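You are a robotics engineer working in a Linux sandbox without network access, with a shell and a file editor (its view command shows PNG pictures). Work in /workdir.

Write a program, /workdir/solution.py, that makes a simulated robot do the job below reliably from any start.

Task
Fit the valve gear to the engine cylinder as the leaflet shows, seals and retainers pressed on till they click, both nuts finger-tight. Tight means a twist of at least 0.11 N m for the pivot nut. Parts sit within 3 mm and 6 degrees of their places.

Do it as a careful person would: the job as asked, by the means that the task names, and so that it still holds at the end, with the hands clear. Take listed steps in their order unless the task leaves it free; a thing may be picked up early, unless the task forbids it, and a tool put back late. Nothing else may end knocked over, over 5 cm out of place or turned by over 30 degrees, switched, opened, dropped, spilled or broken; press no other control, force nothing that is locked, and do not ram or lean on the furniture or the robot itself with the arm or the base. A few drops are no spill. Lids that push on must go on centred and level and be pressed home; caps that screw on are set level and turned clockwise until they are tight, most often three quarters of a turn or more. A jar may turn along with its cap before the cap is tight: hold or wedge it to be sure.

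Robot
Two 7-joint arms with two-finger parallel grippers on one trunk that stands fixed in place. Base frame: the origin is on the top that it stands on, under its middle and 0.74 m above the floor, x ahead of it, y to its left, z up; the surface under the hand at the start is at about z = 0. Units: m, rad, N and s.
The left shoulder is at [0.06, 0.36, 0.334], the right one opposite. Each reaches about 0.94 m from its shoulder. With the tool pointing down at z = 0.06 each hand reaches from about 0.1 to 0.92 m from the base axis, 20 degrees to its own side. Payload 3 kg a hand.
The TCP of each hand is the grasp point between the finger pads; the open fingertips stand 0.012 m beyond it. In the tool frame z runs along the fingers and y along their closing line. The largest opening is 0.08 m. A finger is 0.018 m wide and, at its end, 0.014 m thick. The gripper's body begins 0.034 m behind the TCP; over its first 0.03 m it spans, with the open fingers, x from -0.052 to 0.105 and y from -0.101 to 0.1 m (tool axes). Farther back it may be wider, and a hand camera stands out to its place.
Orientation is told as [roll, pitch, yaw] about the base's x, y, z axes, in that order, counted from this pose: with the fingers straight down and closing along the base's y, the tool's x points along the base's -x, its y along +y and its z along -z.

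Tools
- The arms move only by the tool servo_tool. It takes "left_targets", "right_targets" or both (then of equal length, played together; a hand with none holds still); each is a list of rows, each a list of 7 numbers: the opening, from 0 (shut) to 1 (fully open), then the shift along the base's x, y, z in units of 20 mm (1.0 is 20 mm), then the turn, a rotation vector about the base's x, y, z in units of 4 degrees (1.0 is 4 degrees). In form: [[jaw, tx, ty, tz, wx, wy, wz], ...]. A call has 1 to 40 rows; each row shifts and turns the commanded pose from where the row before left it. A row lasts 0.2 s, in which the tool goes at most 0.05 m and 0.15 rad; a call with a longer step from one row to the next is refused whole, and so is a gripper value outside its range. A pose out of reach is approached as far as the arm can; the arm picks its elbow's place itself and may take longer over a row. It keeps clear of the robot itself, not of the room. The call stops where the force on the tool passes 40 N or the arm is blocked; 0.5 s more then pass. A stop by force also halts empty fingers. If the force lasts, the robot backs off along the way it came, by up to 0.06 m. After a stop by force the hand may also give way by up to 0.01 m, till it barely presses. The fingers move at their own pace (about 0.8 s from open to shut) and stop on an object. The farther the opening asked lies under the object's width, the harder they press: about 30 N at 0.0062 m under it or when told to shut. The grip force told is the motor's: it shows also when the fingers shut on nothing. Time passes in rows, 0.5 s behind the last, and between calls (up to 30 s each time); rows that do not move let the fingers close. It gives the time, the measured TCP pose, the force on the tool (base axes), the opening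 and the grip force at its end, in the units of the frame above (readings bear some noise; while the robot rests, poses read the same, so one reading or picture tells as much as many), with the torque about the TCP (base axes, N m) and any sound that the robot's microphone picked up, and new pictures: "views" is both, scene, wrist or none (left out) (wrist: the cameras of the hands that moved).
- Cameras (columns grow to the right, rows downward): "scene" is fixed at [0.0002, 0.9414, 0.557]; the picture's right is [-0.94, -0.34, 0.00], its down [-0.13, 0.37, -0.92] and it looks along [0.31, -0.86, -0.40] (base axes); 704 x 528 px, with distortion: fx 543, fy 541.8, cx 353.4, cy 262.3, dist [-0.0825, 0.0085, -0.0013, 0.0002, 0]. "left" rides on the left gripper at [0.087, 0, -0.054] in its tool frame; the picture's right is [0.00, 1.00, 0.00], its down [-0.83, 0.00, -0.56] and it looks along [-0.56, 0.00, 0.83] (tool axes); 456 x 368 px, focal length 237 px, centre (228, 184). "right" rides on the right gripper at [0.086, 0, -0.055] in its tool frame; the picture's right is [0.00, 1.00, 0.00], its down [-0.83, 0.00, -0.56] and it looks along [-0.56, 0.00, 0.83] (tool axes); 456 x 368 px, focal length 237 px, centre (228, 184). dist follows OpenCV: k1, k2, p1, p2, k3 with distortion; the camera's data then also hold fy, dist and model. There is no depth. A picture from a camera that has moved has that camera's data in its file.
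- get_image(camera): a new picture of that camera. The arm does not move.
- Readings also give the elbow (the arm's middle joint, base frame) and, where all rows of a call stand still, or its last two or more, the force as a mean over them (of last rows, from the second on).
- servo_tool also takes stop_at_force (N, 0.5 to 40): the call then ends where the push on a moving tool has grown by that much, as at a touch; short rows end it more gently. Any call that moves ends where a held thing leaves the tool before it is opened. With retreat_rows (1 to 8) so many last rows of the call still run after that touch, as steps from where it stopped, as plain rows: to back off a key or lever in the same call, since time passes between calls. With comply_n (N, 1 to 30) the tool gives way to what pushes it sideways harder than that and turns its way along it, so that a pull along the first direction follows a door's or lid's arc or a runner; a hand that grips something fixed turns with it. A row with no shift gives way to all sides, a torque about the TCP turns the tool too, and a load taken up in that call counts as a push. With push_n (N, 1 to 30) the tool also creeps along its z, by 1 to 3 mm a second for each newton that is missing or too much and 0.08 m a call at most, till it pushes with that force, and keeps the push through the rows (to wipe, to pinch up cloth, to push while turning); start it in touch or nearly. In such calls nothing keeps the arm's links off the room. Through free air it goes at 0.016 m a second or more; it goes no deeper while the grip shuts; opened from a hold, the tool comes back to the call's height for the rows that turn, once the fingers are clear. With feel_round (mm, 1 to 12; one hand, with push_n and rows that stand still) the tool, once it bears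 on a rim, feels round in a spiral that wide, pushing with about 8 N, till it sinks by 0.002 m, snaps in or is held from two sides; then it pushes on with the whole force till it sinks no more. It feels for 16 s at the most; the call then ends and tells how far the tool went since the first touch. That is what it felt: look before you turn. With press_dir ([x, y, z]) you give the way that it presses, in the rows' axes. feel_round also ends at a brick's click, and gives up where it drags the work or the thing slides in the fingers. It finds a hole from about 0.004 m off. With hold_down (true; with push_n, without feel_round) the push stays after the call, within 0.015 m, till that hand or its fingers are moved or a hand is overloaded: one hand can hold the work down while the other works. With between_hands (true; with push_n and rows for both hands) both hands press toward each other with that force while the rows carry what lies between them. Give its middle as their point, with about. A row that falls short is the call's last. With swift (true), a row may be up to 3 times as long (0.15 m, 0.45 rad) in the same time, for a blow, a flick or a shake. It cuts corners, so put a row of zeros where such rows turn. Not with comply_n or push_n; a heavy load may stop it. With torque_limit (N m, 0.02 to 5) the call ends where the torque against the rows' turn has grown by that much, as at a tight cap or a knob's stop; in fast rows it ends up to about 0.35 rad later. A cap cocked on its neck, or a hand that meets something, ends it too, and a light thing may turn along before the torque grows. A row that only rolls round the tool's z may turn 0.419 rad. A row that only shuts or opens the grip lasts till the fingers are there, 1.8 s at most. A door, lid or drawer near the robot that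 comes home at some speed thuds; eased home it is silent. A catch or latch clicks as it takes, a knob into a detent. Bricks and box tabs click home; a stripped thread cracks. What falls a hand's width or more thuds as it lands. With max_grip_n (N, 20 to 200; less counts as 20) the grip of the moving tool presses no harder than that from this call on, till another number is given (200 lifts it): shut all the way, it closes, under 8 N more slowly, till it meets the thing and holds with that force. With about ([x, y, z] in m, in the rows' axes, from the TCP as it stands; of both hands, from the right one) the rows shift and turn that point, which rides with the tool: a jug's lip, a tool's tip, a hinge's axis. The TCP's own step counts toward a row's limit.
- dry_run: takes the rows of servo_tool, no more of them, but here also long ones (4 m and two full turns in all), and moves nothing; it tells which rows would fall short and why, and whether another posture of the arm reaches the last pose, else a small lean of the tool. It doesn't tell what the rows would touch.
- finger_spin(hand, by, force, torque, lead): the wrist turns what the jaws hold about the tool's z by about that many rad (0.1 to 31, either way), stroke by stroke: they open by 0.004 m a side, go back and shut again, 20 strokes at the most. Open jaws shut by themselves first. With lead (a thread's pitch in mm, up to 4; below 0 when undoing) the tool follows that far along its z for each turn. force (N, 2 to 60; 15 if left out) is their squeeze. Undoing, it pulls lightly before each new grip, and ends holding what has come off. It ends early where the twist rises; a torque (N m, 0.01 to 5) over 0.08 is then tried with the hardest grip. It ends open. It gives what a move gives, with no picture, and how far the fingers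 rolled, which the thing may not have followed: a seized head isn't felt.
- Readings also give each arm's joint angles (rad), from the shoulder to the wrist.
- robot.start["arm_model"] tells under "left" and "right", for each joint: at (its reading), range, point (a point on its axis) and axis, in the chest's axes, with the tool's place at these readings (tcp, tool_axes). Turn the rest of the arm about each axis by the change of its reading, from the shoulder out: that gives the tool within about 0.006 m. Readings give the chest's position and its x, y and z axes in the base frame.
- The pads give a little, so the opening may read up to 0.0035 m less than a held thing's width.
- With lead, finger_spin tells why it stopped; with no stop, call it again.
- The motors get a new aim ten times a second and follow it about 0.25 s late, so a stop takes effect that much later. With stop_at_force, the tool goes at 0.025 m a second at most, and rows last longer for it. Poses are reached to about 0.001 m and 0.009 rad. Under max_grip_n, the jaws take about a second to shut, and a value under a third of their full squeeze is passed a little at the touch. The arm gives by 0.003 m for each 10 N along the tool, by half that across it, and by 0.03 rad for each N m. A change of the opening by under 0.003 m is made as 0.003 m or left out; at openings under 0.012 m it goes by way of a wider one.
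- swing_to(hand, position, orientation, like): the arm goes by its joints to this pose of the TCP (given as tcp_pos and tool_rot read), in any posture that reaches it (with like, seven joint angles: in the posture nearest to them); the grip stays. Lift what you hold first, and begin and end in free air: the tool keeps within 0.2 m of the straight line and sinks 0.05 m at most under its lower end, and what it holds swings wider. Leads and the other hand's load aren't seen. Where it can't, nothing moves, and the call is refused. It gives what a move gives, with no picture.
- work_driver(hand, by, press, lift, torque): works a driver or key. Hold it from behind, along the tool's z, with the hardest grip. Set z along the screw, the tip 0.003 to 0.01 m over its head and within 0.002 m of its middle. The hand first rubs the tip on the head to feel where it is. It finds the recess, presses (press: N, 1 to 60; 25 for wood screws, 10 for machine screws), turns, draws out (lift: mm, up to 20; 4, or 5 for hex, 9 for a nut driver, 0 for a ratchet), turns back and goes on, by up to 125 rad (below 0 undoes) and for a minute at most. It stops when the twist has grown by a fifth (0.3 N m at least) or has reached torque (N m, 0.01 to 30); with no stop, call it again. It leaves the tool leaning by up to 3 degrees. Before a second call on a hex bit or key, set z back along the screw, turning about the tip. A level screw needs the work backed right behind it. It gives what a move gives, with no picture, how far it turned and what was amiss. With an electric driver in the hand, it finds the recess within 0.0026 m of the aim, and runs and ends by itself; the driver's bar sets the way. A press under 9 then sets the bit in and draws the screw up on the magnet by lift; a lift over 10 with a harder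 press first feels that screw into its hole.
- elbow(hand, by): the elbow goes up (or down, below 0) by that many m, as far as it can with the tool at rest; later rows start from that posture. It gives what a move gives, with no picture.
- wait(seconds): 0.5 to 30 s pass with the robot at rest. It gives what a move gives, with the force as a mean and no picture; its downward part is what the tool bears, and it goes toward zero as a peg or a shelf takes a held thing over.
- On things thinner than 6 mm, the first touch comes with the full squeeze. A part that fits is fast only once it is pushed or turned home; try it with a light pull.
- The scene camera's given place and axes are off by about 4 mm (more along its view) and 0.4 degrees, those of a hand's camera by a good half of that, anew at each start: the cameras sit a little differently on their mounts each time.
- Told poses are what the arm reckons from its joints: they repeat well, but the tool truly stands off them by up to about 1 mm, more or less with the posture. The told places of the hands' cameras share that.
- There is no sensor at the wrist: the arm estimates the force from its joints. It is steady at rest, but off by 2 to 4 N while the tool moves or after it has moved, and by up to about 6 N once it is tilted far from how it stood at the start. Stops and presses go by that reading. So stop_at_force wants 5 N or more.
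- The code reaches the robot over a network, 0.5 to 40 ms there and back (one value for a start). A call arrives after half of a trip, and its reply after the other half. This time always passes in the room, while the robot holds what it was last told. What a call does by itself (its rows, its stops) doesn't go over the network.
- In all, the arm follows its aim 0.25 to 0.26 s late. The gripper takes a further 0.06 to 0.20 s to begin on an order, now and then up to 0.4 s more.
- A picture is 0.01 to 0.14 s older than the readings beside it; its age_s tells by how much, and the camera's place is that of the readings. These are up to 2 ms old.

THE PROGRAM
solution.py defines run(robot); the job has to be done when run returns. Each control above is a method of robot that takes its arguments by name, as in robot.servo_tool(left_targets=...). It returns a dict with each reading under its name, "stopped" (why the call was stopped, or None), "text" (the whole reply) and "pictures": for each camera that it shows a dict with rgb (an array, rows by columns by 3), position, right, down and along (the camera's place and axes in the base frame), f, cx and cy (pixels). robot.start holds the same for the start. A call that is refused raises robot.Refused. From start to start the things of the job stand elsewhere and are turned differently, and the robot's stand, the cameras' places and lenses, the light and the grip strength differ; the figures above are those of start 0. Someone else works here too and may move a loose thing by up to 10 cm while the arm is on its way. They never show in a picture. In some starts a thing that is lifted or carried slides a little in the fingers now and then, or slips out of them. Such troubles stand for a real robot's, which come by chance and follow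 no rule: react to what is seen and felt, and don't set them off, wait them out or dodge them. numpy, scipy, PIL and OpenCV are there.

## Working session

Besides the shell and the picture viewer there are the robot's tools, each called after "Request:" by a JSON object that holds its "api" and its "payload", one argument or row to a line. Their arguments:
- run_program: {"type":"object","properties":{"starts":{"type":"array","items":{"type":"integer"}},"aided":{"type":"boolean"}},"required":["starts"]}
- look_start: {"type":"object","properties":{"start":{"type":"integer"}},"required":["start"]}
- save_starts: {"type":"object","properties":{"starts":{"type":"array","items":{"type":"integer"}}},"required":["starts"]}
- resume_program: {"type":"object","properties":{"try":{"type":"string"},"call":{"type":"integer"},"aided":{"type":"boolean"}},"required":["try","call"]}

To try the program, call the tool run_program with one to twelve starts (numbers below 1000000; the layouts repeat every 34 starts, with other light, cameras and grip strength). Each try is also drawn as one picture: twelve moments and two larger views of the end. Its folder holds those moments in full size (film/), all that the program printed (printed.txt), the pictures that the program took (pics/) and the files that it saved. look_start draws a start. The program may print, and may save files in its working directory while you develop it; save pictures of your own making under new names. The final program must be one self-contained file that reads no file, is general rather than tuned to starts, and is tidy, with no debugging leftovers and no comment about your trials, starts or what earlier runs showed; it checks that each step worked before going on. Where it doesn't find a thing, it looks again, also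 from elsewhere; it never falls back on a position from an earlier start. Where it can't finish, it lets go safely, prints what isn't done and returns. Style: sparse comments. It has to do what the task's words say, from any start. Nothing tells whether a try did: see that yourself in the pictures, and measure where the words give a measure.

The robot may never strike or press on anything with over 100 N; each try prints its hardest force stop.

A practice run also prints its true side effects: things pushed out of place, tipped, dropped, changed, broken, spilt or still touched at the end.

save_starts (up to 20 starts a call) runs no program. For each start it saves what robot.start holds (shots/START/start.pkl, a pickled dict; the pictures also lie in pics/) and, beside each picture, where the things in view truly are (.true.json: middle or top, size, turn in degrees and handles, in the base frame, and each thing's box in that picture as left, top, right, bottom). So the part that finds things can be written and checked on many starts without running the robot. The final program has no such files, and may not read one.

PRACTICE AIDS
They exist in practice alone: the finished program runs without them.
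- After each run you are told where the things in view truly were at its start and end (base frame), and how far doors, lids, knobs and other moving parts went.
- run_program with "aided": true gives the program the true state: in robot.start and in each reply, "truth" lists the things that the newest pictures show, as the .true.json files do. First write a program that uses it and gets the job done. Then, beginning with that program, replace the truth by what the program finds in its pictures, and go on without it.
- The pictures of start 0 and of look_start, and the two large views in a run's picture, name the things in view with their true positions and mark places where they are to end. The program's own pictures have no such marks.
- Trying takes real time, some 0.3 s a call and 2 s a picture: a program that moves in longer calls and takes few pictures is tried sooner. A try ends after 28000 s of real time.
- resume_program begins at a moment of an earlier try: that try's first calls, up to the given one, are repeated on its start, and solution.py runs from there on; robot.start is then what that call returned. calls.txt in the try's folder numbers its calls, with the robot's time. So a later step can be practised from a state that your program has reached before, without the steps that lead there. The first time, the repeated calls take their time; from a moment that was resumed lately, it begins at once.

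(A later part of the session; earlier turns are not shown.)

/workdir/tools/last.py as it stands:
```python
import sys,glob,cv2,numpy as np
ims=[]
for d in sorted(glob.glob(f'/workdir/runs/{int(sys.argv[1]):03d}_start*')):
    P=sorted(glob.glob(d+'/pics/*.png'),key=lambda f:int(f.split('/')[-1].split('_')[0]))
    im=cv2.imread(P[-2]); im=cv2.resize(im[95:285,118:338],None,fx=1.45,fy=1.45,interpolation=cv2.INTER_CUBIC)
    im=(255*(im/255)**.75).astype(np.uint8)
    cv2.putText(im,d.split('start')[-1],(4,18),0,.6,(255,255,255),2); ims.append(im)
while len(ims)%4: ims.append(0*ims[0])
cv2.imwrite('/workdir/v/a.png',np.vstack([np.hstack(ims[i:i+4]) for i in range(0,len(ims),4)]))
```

Request:
{"api": "run_program", "payload": {
  "starts": [326,327,328,329,330,331,332,333,334,335,344,347]
}}

```text
start 326: the program ran to its end; ended at 1129 s after 548 calls; force stops 0; side effects: none; picture: runs/040_start326/film.png
truly, at the start (base frame, m): valve spring middle [0.413, 0.249, 0.017], turned -37.0 degrees; push rod middle [0.42, -0.096, 0.071], turned -90.0 degrees; rocker arm middle [0.457, 0.09, 0.007], turned 0.0 degrees; valve spring middle [0.315, 0.44, 0.017], turned 63.0 degrees; push rod middle [0.42, -0.144, 0.071], turned -90.0 degrees; spring retainer middle [0.247, 0.367, 0.005], turned -173.0 degrees; valve stem seal middle [0.428, 0.196, 0.006], turned 78.0 degrees; spring retainer middle [0.368, 0.327, 0.005], turned -116.0 degrees; pivot nut middle [0.55, -0.22, 0.008], turned -103.0 degrees; leaflet middle [0.62, 0.164, 0.133], turned -90.0 degrees
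truly, at the end (base frame, m): push rod middle [0.315, 0.101, 0.085], turned -90.0 degrees; rocker arm middle [0.339, 0.101, 0.15], turned -90.0 degrees; valve spring middle [0.366, 0.101, 0.122], turned 106.0 degrees; spring retainer middle [0.366, 0.101, 0.139], turned 17.0 degrees; pivot nut middle [0.34, 0.101, 0.162], turned 73.0 degrees; gear cover middle [0.395, -0.85, 0.023], turned -90.0 degrees; cluster gear middle [0.265, -0.81, 0.016], turned -90.0 degrees; leaflet middle [0.624, -0.65, 0.133], turned -90.0 degrees; gear case middle [0.295, -0.65, 0.036], turned -90.0 degrees

start 327: the program ran to its end; ended at 838 s after 430 calls; force stops 0; side effects: none; picture: runs/040_start327/film.png
truly, at the start (base frame, m): valve spring middle [0.382, 0.369, 0.017], turned -96.0 degrees; push rod middle [0.42, -0.046, 0.071], turned -90.0 degrees; rocker arm middle [0.467, 0.151, 0.007], turned -61.0 degrees; valve spring middle [0.229, 0.318, 0.017], turned -44.0 degrees; push rod middle [0.42, -0.094, 0.071], turned -90.0 degrees; rocker arm middle [0.287, -0.1, 0.007], turned 27.0 degrees; valve stem seal middle [0.43, 0.365, 0.006], turned 68.0 degrees; spring retainer middle [0.221, 0.206, 0.005], turned 35.0 degrees; pivot nut middle [0.206, 0.0, 0.008], turned 175.0 degrees; valve stem seal middle [0.405, 0.021, 0.006], turned -61.0 degrees; spring retainer middle [0.213, 0.092, 0.005], turned -101.0 degrees; pivot nut middle [0.421, -0.216, 0.008], turned -23.0 degrees; leaflet middle [0.633, 0.158, 0.133], turned -91.0 degrees
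truly, at the end (base frame, m): valve spring middle [0.366, 0.108, 0.122], turned -94.0 degrees; push rod middle [0.315, 0.109, 0.085], turned -89.0 degrees; rocker arm middle [0.339, 0.151, 0.15], turned -90.0 degrees; valve spring middle [0.366, 0.151, 0.122], turned -179.0 degrees; push rod middle [0.314, 0.151, 0.085], turned -90.0 degrees; rocker arm middle [0.339, 0.109, 0.15], turned -91.0 degrees; spring retainer middle [0.366, 0.109, 0.139], turned 34.0 degrees; pivot nut middle [0.34, 0.109, 0.162], turned 115.0 degrees; spring retainer middle [0.366, 0.151, 0.139], turned -103.0 degrees; pivot nut middle [0.34, 0.151, 0.162], turned 133.0 degrees; gear cover middle [0.395, -0.8, 0.023], turned -90.0 degrees; cluster gear middle [0.265, -0.76, 0.016], turned -90.0 degrees; leaflet middle [0.624, -0.6, 0.133], turned -90.0 degrees; gear case middle [0.295, -0.6, 0.036], turned -90.0 degrees

start 328: the program ran to its end; ended at 937 s after 474 calls; force stops 1, the hardest at 40 N; side effects: none; picture: runs/040_start328/film.png
truly, at the start (base frame, m): valve spring middle [0.4, 0.242, 0.017], turned -72.0 degrees; push rod middle [0.42, -0.096, 0.071], turned -90.0 degrees; rocker arm middle [0.208, -0.067, 0.007], turned -180.0 degrees; valve spring middle [0.286, 0.247, 0.017], turned -36.0 degrees; push rod middle [0.42, -0.144, 0.071], turned -90.0 degrees; rocker arm middle [0.436, -0.227, 0.007], turned 22.0 degrees; valve stem seal middle [0.263, -0.066, 0.006], turned 5.0 degrees; spring retainer middle [0.213, 0.031, 0.005], turned 57.0 degrees; pivot nut middle [0.42, -0.039, 0.008], turned -127.0 degrees; valve stem seal middle [0.304, 0.199, 0.006], turned -84.0 degrees; spring retainer middle [0.487, 0.304, 0.005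], turned 73.0 degrees; pivot nut middle [0.277, -0.198, 0.008], turned 77.0 degrees; leaflet middle [0.624, 0.18, 0.133], turned -90.0 degrees
truly, at the end (base frame, m): valve spring middle [0.367, 0.101, 0.122], turned -104.0 degrees; push rod middle [0.315, 0.059, 0.085], turned -90.0 degrees; rocker arm middle [0.339, 0.101, 0.15], turned -90.0 degrees; valve spring middle [0.365, 0.059, 0.122], turned -40.0 degrees; push rod middle [0.315, 0.101, 0.085], turned -77.0 degrees; rocker arm middle [0.339, 0.059, 0.15], turned -90.0 degrees; spring retainer middle [0.366, 0.101, 0.139], turned 57.0 degrees; pivot nut middle [0.34, 0.059, 0.162], turned 13.0 degrees; spring retainer middle [0.366, 0.059, 0.139], turned 74.0 degrees; pivot nut middle [0.34, 0.101, 0.162], turned 132.0 degrees; gear cover middle [0.395, -0.85, 0.023], turned -90.0 degrees; leaflet middle [0.624, -0.65, 0.133], turned -90.0 degrees; gear case middle [0.295, -0.65, 0.036], turned -90.0 degrees
Setback with a push rod: a part slipped out of the fingers

start 329: the program ran to its end; ended at 1591 s after 820 calls; force stops 0; side effects: none; picture: runs/040_start329/film.png
truly, at the start (base frame, m): valve spring middle [0.421, 0.038, 0.017], turned -9.0 degrees; push rod middle [0.37, -0.096, 0.071], turned -90.0 degrees; rocker arm middle [0.358, 0.276, 0.007], turned 6.0 degrees; valve spring middle [0.411, 0.303, 0.017], turned 26.0 degrees; push rod middle [0.37, -0.144, 0.071], turned -90.0 degrees; valve stem seal middle [0.428, -0.004, 0.006], turned -137.0 degrees; spring retainer middle [0.169, 0.127, 0.005], turned 50.0 degrees; pivot nut middle [0.405, 0.108, 0.008], turned -79.0 degrees; valve stem seal middle [0.418, 0.169, 0.006], turned -72.0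 degrees; spring retainer middle [0.185, 0.292, 0.005], turned 105.0 degrees; leaflet middle [0.574, 0.18, 0.133], turned -90.0 degrees
truly, at the end (base frame, m): valve spring middle [0.317, 0.059, 0.122], turned -144.0 degrees; push rod middle [0.266, 0.059, 0.085], turned -90.0 degrees; rocker arm middle [0.29, 0.101, 0.15], turned -90.0 degrees; valve spring middle [0.315, 0.101, 0.122], turned 11.0 degrees; push rod middle [0.265, 0.101, 0.085], turned -105.0 degrees; rocker arm middle [0.289, 0.059, 0.15], turned -90.0 degrees; valve stem seal middle [0.316, 0.101, 0.117], turned 41.0 degrees; spring retainer middle [0.316, 0.101, 0.139], turned 46.0 degrees; pivot nut middle [0.29, 0.101, 0.162], turned 133.0 degrees; spring retainer middle [0.316, 0.059, 0.139], turned -150.0 degrees; pivot nut middle [0.29, 0.059, 0.162], turned -108.0 degrees; gear cover middle [0.345, -0.85, 0.023], turned -90.0 degrees; leaflet middle [0.574, -0.65, 0.133], turned -90.0 degrees; gear case middle [0.245, -0.65, 0.036], turned -90.0 degrees
Setback with a seal: a part slipped out of the fingers
Setback with a seal: the seal is no longer there
Setback with a spring: a part slipped out of the fingers
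Setback with a retainer: the retainer is no longer there
Setback with a retainer: a part slipped out of the fingers

start 330: the program ran to its end; ended at 1021 s after 516 calls; force stops 0; side effects: none; picture: runs/040_start330/film.png
truly, at the start (base frame, m): valve spring middle [0.33, 0.012, 0.017], turned -78.0 degrees; push rod middle [0.42, -0.046, 0.071], turned -90.0 degrees; rocker arm middle [0.319, -0.185, 0.007], turned -37.0 degrees; valve spring middle [0.372, 0.282, 0.017], turned -171.0 degrees; push rod middle [0.42, -0.094, 0.071], turned -90.0 degrees; valve stem seal middle [0.487, 0.309, 0.006], turned -67.0 degrees; spring retainer middle [0.438, 0.188, 0.005], turned 27.0 degrees; pivot nut middle [0.268, -0.011, 0.008], turned -41.0 degrees; valve stem seal middle [0.396, 0.322, 0.006], turned -14.0 degrees; spring retainer middle [0.199, 0.059, 0.005], turned -138.0 degrees; pivot nut middle [0.504, -0.077, 0.008], turned -92.0 degrees; leaflet middle [0.628, 0.231, 0.133], turned -89.0 degrees
truly, at the end (base frame, m): valve spring middle [0.366, 0.151, 0.122], turned -166.0 degrees; push rod middle [0.315, 0.151, 0.085], turned -90.0 degrees; rocker arm middle [0.339, 0.109, 0.15], turned -90.0 degrees; valve spring middle [0.366, 0.108, 0.122], turned -127.0 degrees; push rod middle [0.315, 0.109, 0.085], turned -90.0 degrees; rocker arm middle [0.339, 0.151, 0.15], turned -90.0 degrees; spring retainer middle [0.366, 0.109, 0.139], turned 46.0 degrees; pivot nut middle [0.34, 0.109, 0.162], turned 68.0 degrees; valve stem seal middle [0.366, 0.151, 0.117], turned -28.0 degrees; spring retainer middle [0.366, 0.151, 0.139], turned -137.0 degrees; pivot nut middle [0.34, 0.151, 0.162], turned -49.0 degrees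; gear cover middle [0.395, -0.8, 0.023], turned -90.0 degrees; cluster gear middle [0.265, -0.76, 0.016], turned -90.0 degrees; leaflet middle [0.624, -0.6, 0.133], turned -90.0 degrees; gear case middle [0.295, -0.6, 0.036], turned -90.0 degrees
Setback with a seal: the seal is no longer there
Setback with a rocker arm: the hand did not get through

start 331: the program ran to its end; ended at 1328 s after 613 calls; force stops 1, the hardest at 40 N; side effects: none; picture: runs/040_start331/film.png
truly, at the start (base frame, m): valve spring middle [0.317, 0.613, 0.017], turned -114.0 degrees; push rod middle [0.42, 0.204, 0.071], turned -90.0 degrees; rocker arm middle [0.227, 0.451, 0.007], turned 127.0 degrees; valve spring middle [0.464, 0.394, 0.017], turned -55.0 degrees; push rod middle [0.42, 0.156, 0.071], turned -90.0 degrees; rocker arm middle [0.163, 0.07, 0.007], turned 164.0 degrees; valve stem seal middle [0.425, 0.515, 0.006], turned 56.0 degrees; spring retainer middle [0.256, 0.287, 0.005], turned -117.0 degrees; pivot nut middle [0.168, 0.48, 0.008], turned 108.0 degrees; valve stem seal middle [0.242, 0.57, 0.006], turned -18.0 degrees; spring retainer middle [0.427, 0.709, 0.005], turned 61.0 degrees; leaflet middle [0.634, 0.48, 0.133], turned -90.0 degrees; input shaft middle [0.425, -0.075, 0.052], turned -90.0 degrees; dowel pin middle [0.372, -0.075, 0.023], turned -90.0 degrees; idler shaft middle [0.425, -0.135, 0.033], turned -90.0 degrees; dowel pin middle [0.372, -0.13, 0.023], turned -90.0 degrees
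truly, at the end (base frame, m): valve spring middle [0.367, 0.401, 0.122], turned -143.0 degrees; push rod middle [0.316, 0.401, 0.085], turned -89.0 degrees; rocker arm middle [0.339, 0.359, 0.15], turned -90.0 degrees; valve spring middle [0.366, 0.358, 0.122], turned 95.0 degrees; push rod middle [0.316, 0.359, 0.085], turned -90.0 degrees; rocker arm middle [0.339, 0.401, 0.15], turned -90.0 degrees; spring retainer middle [0.366, 0.401, 0.139], turned -57.0 degrees; pivot nut middle [0.34, 0.401, 0.162], turned 72.0 degrees; valve stem seal middle [0.366, 0.401, 0.117], turned 74.0 degrees; spring retainer middle [0.366, 0.359, 0.139], turned 60.0 degrees; pivot nut middle [0.34, 0.359, 0.162], turned 73.0 degrees; clogged filter middle [0.29, -0.91, 0.023], turned -90.0 degrees; gear cover middle [0.395, -0.55, 0.023], turned -90.0 degrees
Setback with a rocker arm: the hand did not get through
Setback with a rocker arm: the arm can't get there

start 332: the program ran to its end; ended at 1393 s after 681 calls; force stops 0; side effects: none; picture: runs/040_start332/film.png
truly, at the start (base frame, m): valve spring middle [0.278, 0.489, 0.017], turned -169.0 degrees; push rod middle [0.42, 0.004, 0.071], turned -90.0 degrees; rocker arm middle [0.365, 0.341, 0.007], turned 172.0 degrees; valve spring middle [0.441, 0.108, 0.017], turned 53.0 degrees; push rod middle [0.42, -0.044, 0.071], turned -90.0 degrees; rocker arm middle [0.441, 0.052, 0.007], turned -69.0 degrees; valve stem seal middle [0.246, 0.218, 0.006], turned -147.0 degrees; spring retainer middle [0.443, 0.195, 0.005], turned 136.0 degrees; pivot nut middle [0.337, -0.079, 0.008], turned 4.0 degrees; valve stem seal middle [0.212, -0.002, 0.006], turned 60.0 degrees; spring retainer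 middle [0.42, 0.287, 0.005], turned 85.0 degrees; pivot nut middle [0.178, 0.181, 0.008], turned -10.0 degrees; leaflet middle [0.617, 0.272, 0.133], turned -91.0 degrees
truly, at the end (base frame, m): valve spring middle [0.366, 0.201, 0.122], turned -126.0 degrees; push rod middle [0.315, 0.159, 0.085], turned -90.0 degrees; rocker arm middle [0.34, 0.159, 0.15], turned -90.0 degrees; push rod middle [0.315, 0.201, 0.085], turned -90.0 degrees; rocker arm middle [0.339, 0.201, 0.15], turned -90.0 degrees; spring retainer middle [0.366, 0.201, 0.139], turned -64.0 degrees; pivot nut middle [0.34, 0.159, 0.162], turned 74.0 degrees; spring retainer middle [0.366, 0.159, 0.139], turned -129.0 degrees; pivot nut middle [0.34, 0.201, 0.162], turned -114.0 degrees; gear cover middle [0.395, -0.75, 0.023], turned -90.0 degrees; cluster gear middle [0.265, -0.71, 0.016], turned -90.0 degrees; clogged filter middle [0.29, -1.11, 0.023], turned -90.0 degrees; leaflet middle [0.624, -0.55, 0.133], turned -90.0 degrees; gear case middle [0.295, -0.55, 0.036], turned -90.0 degrees
Setback with a spring: the spring is no longer there

start 333: the program ran to its end; ended at 1171 s after 585 calls; force stops 0; side effects: none; picture: runs/040_start333/film.png
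truly, at the start (base frame, m): valve spring middle [0.354, 0.208, 0.017], turned 29.0 degrees; push rod middle [0.42, -0.096, 0.071], turned -90.0 degrees; rocker arm middle [0.461, -0.018, 0.007], turned 19.0 degrees; valve spring middle [0.44, 0.278, 0.017], turned 33.0 degrees; push rod middle [0.42, -0.144, 0.071], turned -90.0 degrees; rocker arm middle [0.409, -0.283, 0.007], turned -161.0 degrees; valve stem seal middle [0.239, -0.035, 0.006], turned -20.0 degrees; spring retainer middle [0.241, 0.014, 0.005], turned -79.0 degrees; pivot nut middle [0.328, -0.022, 0.008], turned 9.0 degrees; spring retainer middle [0.208, 0.354, 0.005], turned -58.0 degrees; pivot nut middle [0.283, -0.075, 0.008], turned -113.0 degrees; leaflet middle [0.625, 0.193, 0.133], turned -88.0 degrees
truly, at the end (base frame, m): valve spring middle [0.366, 0.059, 0.122], turned 119.0 degrees; push rod middle [0.315, 0.101, 0.085], turned -90.0 degrees; rocker arm middle [0.339, 0.059, 0.15], turned -90.0 degrees; valve spring middle [0.365, 0.101, 0.122], turned 34.0 degrees; push rod middle [0.315, 0.059, 0.085], turned -90.0 degrees; rocker arm middle [0.339, 0.101, 0.15], turned -91.0 degrees; valve stem seal middle [0.366, 0.059, 0.117], turned -37.0 degrees; spring retainer middle [0.366, 0.059, 0.139], turned -65.0 degrees; pivot nut middle [0.34, 0.059, 0.162], turned 178.0 degrees; spring retainer middle [0.366, 0.101, 0.139], turned -165.0 degrees; pivot nut middle [0.34, 0.101, 0.162], turned 168.0 degrees; gear cover middle [0.395, -0.85, 0.023], turned -90.0 degrees; cluster gear middle [0.265, -0.81, 0.016], turned -90.0 degrees; leaflet middle [0.624, -0.65, 0.133], turned -90.0 degrees; gear case middle [0.295, -0.65, 0.036], turned -90.0 degrees
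Setback with a seal: the seal is no longer there

start 334: the program ran to its end; ended at 1391 s after 669 calls; force stops 0; side effects: none; picture: runs/040_start334/film.png
truly, at the start (base frame, m): valve spring middle [0.429, 0.21, 0.017], turned -50.0 degrees; push rod middle [0.42, -0.096, 0.071], turned -90.0 degrees; rocker arm middle [0.329, -0.081, 0.007], turned 119.0 degrees; valve spring middle [0.36, 0.203, 0.017], turned -131.0 degrees; push rod middle [0.42, -0.144, 0.071], turned -90.0 degrees; spring retainer middle [0.286, 0.21, 0.005], turned 172.0 degrees; pivot nut middle [0.44, 0.104, 0.008], turned 168.0 degrees; valve stem seal middle [0.347, 0.374, 0.006], turned -166.0 degrees; spring retainer middle [0.282, 0.34, 0.005], turned 94.0 degrees; pivot nut middle [0.571, -0.128, 0.008], turned 5.0 degrees; leaflet middle [0.606, 0.274, 0.133], turned -90.0 degrees
truly, at the end (base frame, m): valve spring middle [0.366, 0.059, 0.122], turned -66.0 degrees; push rod middle [0.315, 0.101, 0.085], turned -90.0 degrees; rocker arm middle [0.339, 0.059, 0.15], turned -91.0 degrees; valve spring middle [0.365, 0.101, 0.122], turned -44.0 degrees; push rod middle [0.315, 0.059, 0.085], turned -90.0 degrees; rocker arm middle [0.339, 0.101, 0.15], turned -90.0 degrees; pivot nut middle [0.34, 0.101, 0.162], turned -169.0 degrees; valve stem seal middle [0.366, 0.101, 0.117], turned -165.0 degrees; spring retainer middle [0.366, 0.101, 0.139], turned 76.0 degrees; pivot nut middle [0.34, 0.059, 0.162], turned -9.0 degrees; gear cover middle [0.395, -0.85, 0.023], turned -90.0 degrees; cluster gear middle [0.265, -0.81, 0.016], turned -90.0 degrees; leaflet middle [0.624, -0.65, 0.133], turned -90.0 degrees; gear case middle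 [0.295, -0.65, 0.036], turned -90.0 degrees
Setback with a seal: a part slipped out of the fingers
Setback with a rocker arm: a part slipped out of the fingers

start 335: the program ran to its end; ended at 1083 s after 527 calls; force stops 0; side effects: none; picture: runs/040_start335/film.png
truly, at the start (base frame, m): valve spring middle [0.325, 0.369, 0.017], turned -176.0 degrees; push rod middle [0.37, -0.046, 0.071], turned -90.0 degrees; rocker arm middle [0.432, -0.148, 0.007], turned -165.0 degrees; valve spring middle [0.109, 0.123, 0.017], turned 125.0 degrees; push rod middle [0.37, -0.094, 0.071], turned -90.0 degrees; rocker arm middle [0.118, -0.043, 0.007], turned 133.0 degrees; valve stem seal middle [0.259, 0.251, 0.006], turned 164.0 degrees; spring retainer middle [0.425, 0.174, 0.005], turned 148.0 degrees; pivot nut middle [0.179, -0.086, 0.008], turned -7.0 degrees; valve stem seal middle [0.378, 0.251, 0.006], turned 91.0 degrees; spring retainer middle [0.418, 0.075, 0.005], turned 102.0 degrees; pivot nut middle [0.524, -0.047, 0.008], turned -62.0 degrees; leaflet middle [0.564, 0.274, 0.133], turned -90.0 degrees
truly, at the end (base frame, m): valve spring middle [0.316, 0.151, 0.122], turned -173.0 degrees; push rod middle [0.265, 0.151, 0.085], turned -90.0 degrees; rocker arm middle [0.289, 0.109, 0.15], turned -90.0 degrees; valve spring middle [0.316, 0.108, 0.122], turned -46.0 degrees; push rod middle [0.265, 0.109, 0.085], turned -90.0 degrees; rocker arm middle [0.289, 0.151, 0.15], turned -90.0 degrees; spring retainer middle [0.316, 0.151, 0.139], turned 178.0 degrees; pivot nut middle [0.29, 0.151, 0.162], turned -67.0 degrees; spring retainer middle [0.316, 0.109, 0.139], turned -47.0 degrees; pivot nut middle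 [0.29, 0.109, 0.162], turned -52.0 degrees; gear cover middle [0.345, -0.8, 0.023], turned -90.0 degrees; leaflet middle [0.574, -0.6, 0.133], turned -90.0 degrees; gear case middle [0.245, -0.6, 0.036], turned -90.0 degrees
Setback with a rocker arm: the arm can't get there

start 344: the program ran to its end; ended at 1188 s after 560 calls; force stops 0; side effects: none; picture: runs/040_start344/film.png
truly, at the start (base frame, m): valve spring middle [0.254, 0.672, 0.017], turned -131.0 degrees; push rod middle [0.42, 0.204, 0.071], turned -90.0 degrees; rocker arm middle [0.324, 0.223, 0.007], turned -158.0 degrees; valve spring middle [0.419, 0.506, 0.017], turned -100.0 degrees; push rod middle [0.42, 0.156, 0.071], turned -90.0 degrees; rocker arm middle [0.169, 0.082, 0.007], turned 129.0 degrees; valve stem seal middle [0.447, 0.286, 0.006], turned -157.0 degrees; spring retainer middle [0.314, 0.688, 0.005], turned -118.0 degrees; pivot nut middle [0.549, 0.161, 0.008], turned -123.0 degrees; valve stem seal middle [0.492, 0.299, 0.006], turned 30.0 degrees; spring retainer middle [0.236, 0.358, 0.005], turned 43.0 degrees; pivot nut middle [0.226, 0.302, 0.008], turned 136.0 degrees; input shaft middle [0.425, -0.075, 0.052], turned -90.0 degrees; leaflet middle [0.625, 0.508, 0.133], turned -88.0 degrees; idler shaft middle [0.425, -0.135, 0.033], turned -90.0 degrees
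truly, at the end (base frame, m): valve spring middle [0.366, 0.401, 0.122], turned -44.0 degrees; push rod middle [0.315, 0.401, 0.085], turned -90.0 degrees; rocker arm middle [0.34, 0.401, 0.15], turned -90.0 degrees; valve spring middle [0.365, 0.359, 0.122], turned -115.0 degrees; push rod middle [0.315, 0.358, 0.085], turned -90.0 degrees; rocker arm middle [0.34, 0.359, 0.15], turned -90.0 degrees; spring retainer middle [0.366, 0.359, 0.139], turned -113.0 degrees; pivot nut middle [0.34, 0.401, 0.162], turned -105.0 degrees; valve stem seal middle [0.366, 0.401, 0.117], turned 0.0 degrees; spring retainer middle [0.366, 0.401, 0.139], turned -43.0 degrees; pivot nut middle [0.34, 0.359, 0.162], turned 14.0 degrees; clogged filter middle [0.29, -0.91, 0.023], turned -90.0 degrees; gear cover middle [0.395, -0.55, 0.023], turned -90.0 degrees
Setback with a spring: the fingers did not close on the spring
Setback with a spring: the hand did not get through
Setback with a rocker arm: the arm can't get there

start 347: the program ran to its end; ended at 1094 s after 547 calls; force stops 0; side effects: none; picture: runs/040_start347/film.png
truly, at the start (base frame, m): valve spring middle [0.312, 0.037, 0.017], turned 178.0 degrees; push rod middle [0.42, -0.046, 0.071], turned -90.0 degrees; rocker arm middle [0.26, -0.107, 0.007], turned 56.0 degrees; valve spring middle [0.188, 0.132, 0.017], turned -78.0 degrees; push rod middle [0.42, -0.094, 0.071], turned -90.0 degrees; rocker arm middle [0.461, 0.015, 0.007], turned 118.0 degrees; valve stem seal middle [0.448, 0.387, 0.006], turned 144.0 degrees; spring retainer middle [0.423, 0.336, 0.005], turned -152.0 degrees; pivot nut middle [0.314, -0.199, 0.008], turned 35.0 degrees; valve stem seal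 middle [0.21, 0.187, 0.006], turned 110.0 degrees; spring retainer middle [0.44, 0.237, 0.005], turned 33.0 degrees; pivot nut middle [0.453, 0.15, 0.008], turned -77.0 degrees; leaflet middle [0.621, 0.256, 0.133], turned -87.0 degrees
truly, at the end (base frame, m): valve spring middle [0.365, 0.151, 0.122], turned 163.0 degrees; push rod middle [0.316, 0.151, 0.085], turned -89.0 degrees; rocker arm middle [0.339, 0.109, 0.15], turned -90.0 degrees; valve spring middle [0.366, 0.109, 0.122], turned -75.0 degrees; push rod middle [0.315, 0.108, 0.085], turned -89.0 degrees; rocker arm middle [0.34, 0.151, 0.15], turned -90.0 degrees; valve stem seal middle [0.366, 0.151, 0.117], turned 142.0 degrees; spring retainer middle [0.366, 0.151, 0.139], turned -152.0 degrees; pivot nut middle [0.34, 0.151, 0.162], turned -165.0 degrees; spring retainer middle [0.366, 0.109, 0.139], turned 43.0 degrees; pivot nut middle [0.34, 0.109, 0.162], turned 132.0 degrees; gear cover middle [0.395, -0.8, 0.023], turned -90.0 degrees; cluster gear middle [0.265, -0.76, 0.016], turned -90.0 degrees; leaflet middle [0.624, -0.6, 0.133], turned -90.0 degrees; gear case middle [0.295, -0.6, 0.036], turned -90.0 degrees
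Setback with a nut: the arm can't get there
```

View /workdir/runs/040_start326/film.png

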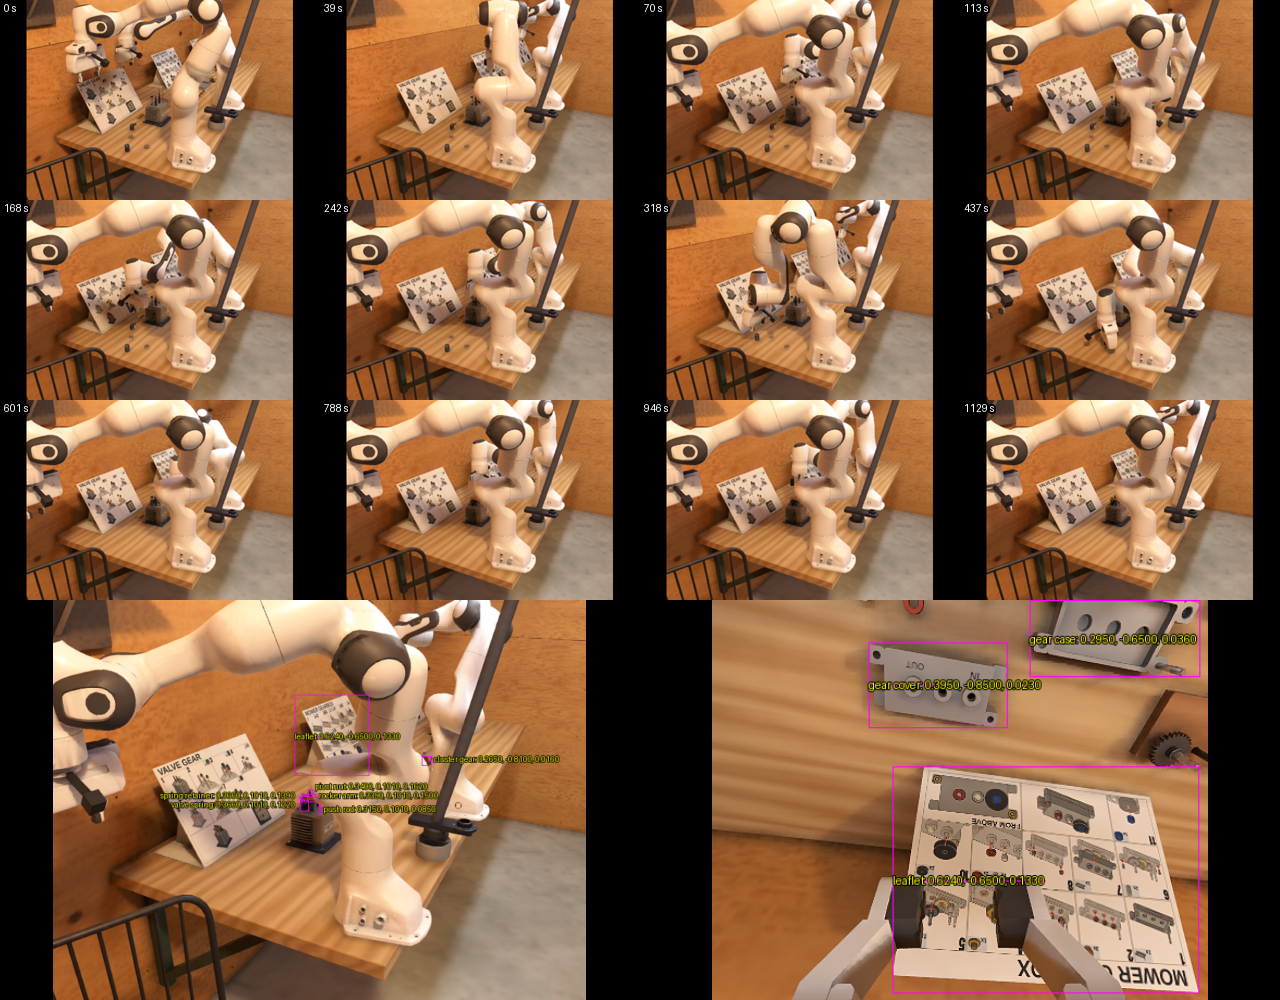

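```bash
cd /workdir; python3 tools/last.py 40; tail -12 runs/040_start326/calls.txt; echo; tail -8 runs/040_start327/calls.txt; ls runs/040_start326/film runs/040_start326/pics | tail -22 | tr '\n' ' '; cp solution.py /tmp/solution_040.py
```

```text
537 972.1 s servo_tool
538 972.2 s get_image
539 972.9 s servo_tool
540 972.9 s get_image
541 973.9 s servo_tool
542 976.6 s servo_tool
543 1045.9 s finger_spin
544 1121.7 s finger_spin
545 1122.6 s servo_tool
546 1123.7 s servo_tool
547 1126.3 s swing_to
548 1129.4 s swing_to

423 687.6 s servo_tool
424 749.0 s finger_spin
425 809.4 s finger_spin
426 830.8 s finger_spin
427 831.7 s servo_tool
428 832.8 s servo_tool
429 835.4 s swing_to
430 838.0 s swing_to
544_right.json 544_right.png 547_right.json 547_right.png 549_right.json 549_right.png 554_right.json 554_right.png 556_right.json 556_right.png 576_right.json 576_right.png 579_right.json 579_right.png 582_right.json 582_right.png 584_right.json 584_right.png 589_right.json 589_right.png 591_right.json 591_right.png 
```

View /workdir/v/a.png

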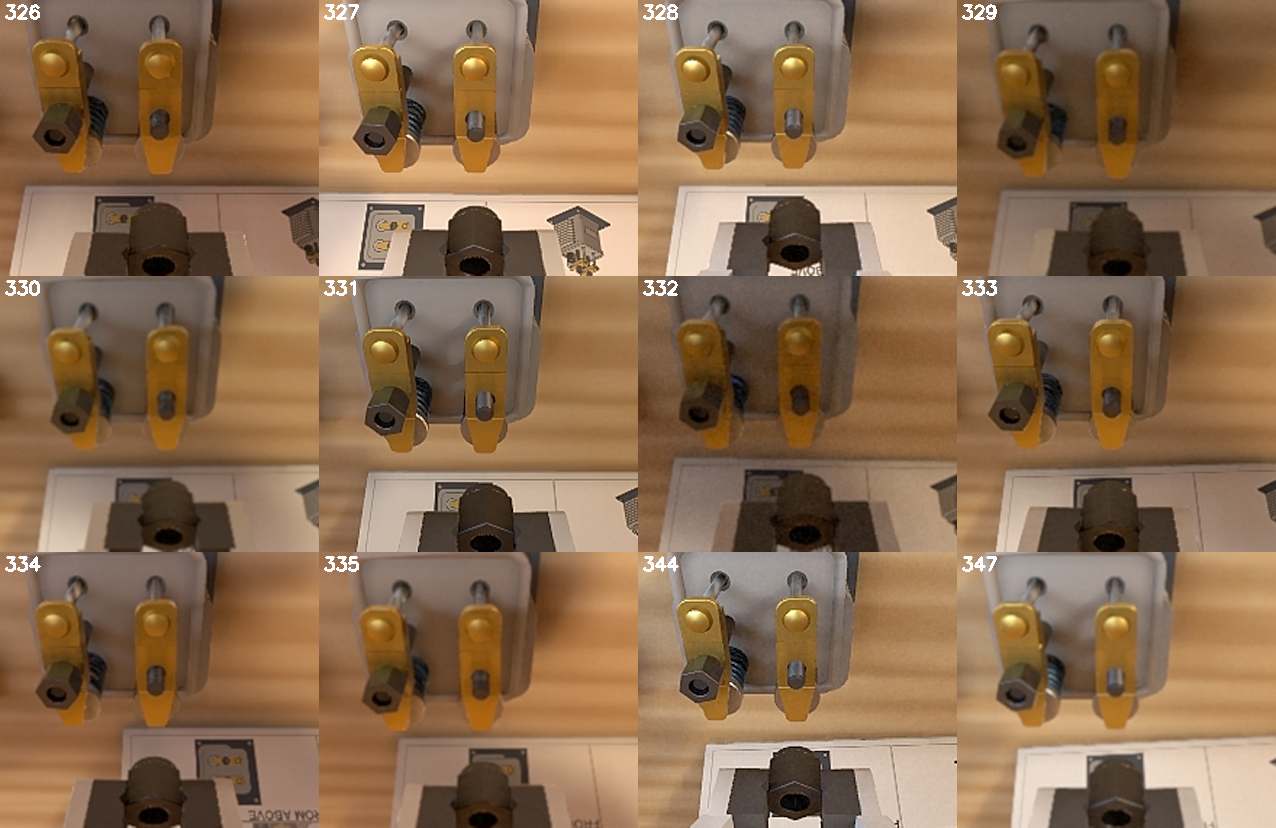

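```bash
cd /workdir; cmp solution.py runs/040_start347/solution.py && echo "solution.py is the tested version"; cat runs/040_*/printed.txt | sed 's/.*: //' | sort | uniq -c; grep -c "Not done" runs/040_*/printed.txt | grep -v ":0"
```

```text
solution.py is the tested version
      6 a part slipped out of the fingers
      4 the arm can't get there
      1 the fingers did not close on the spring
      3 the hand did not get through
      1 the retainer is no longer there
      3 the seal is no longer there
      1 the spring is no longer there
```

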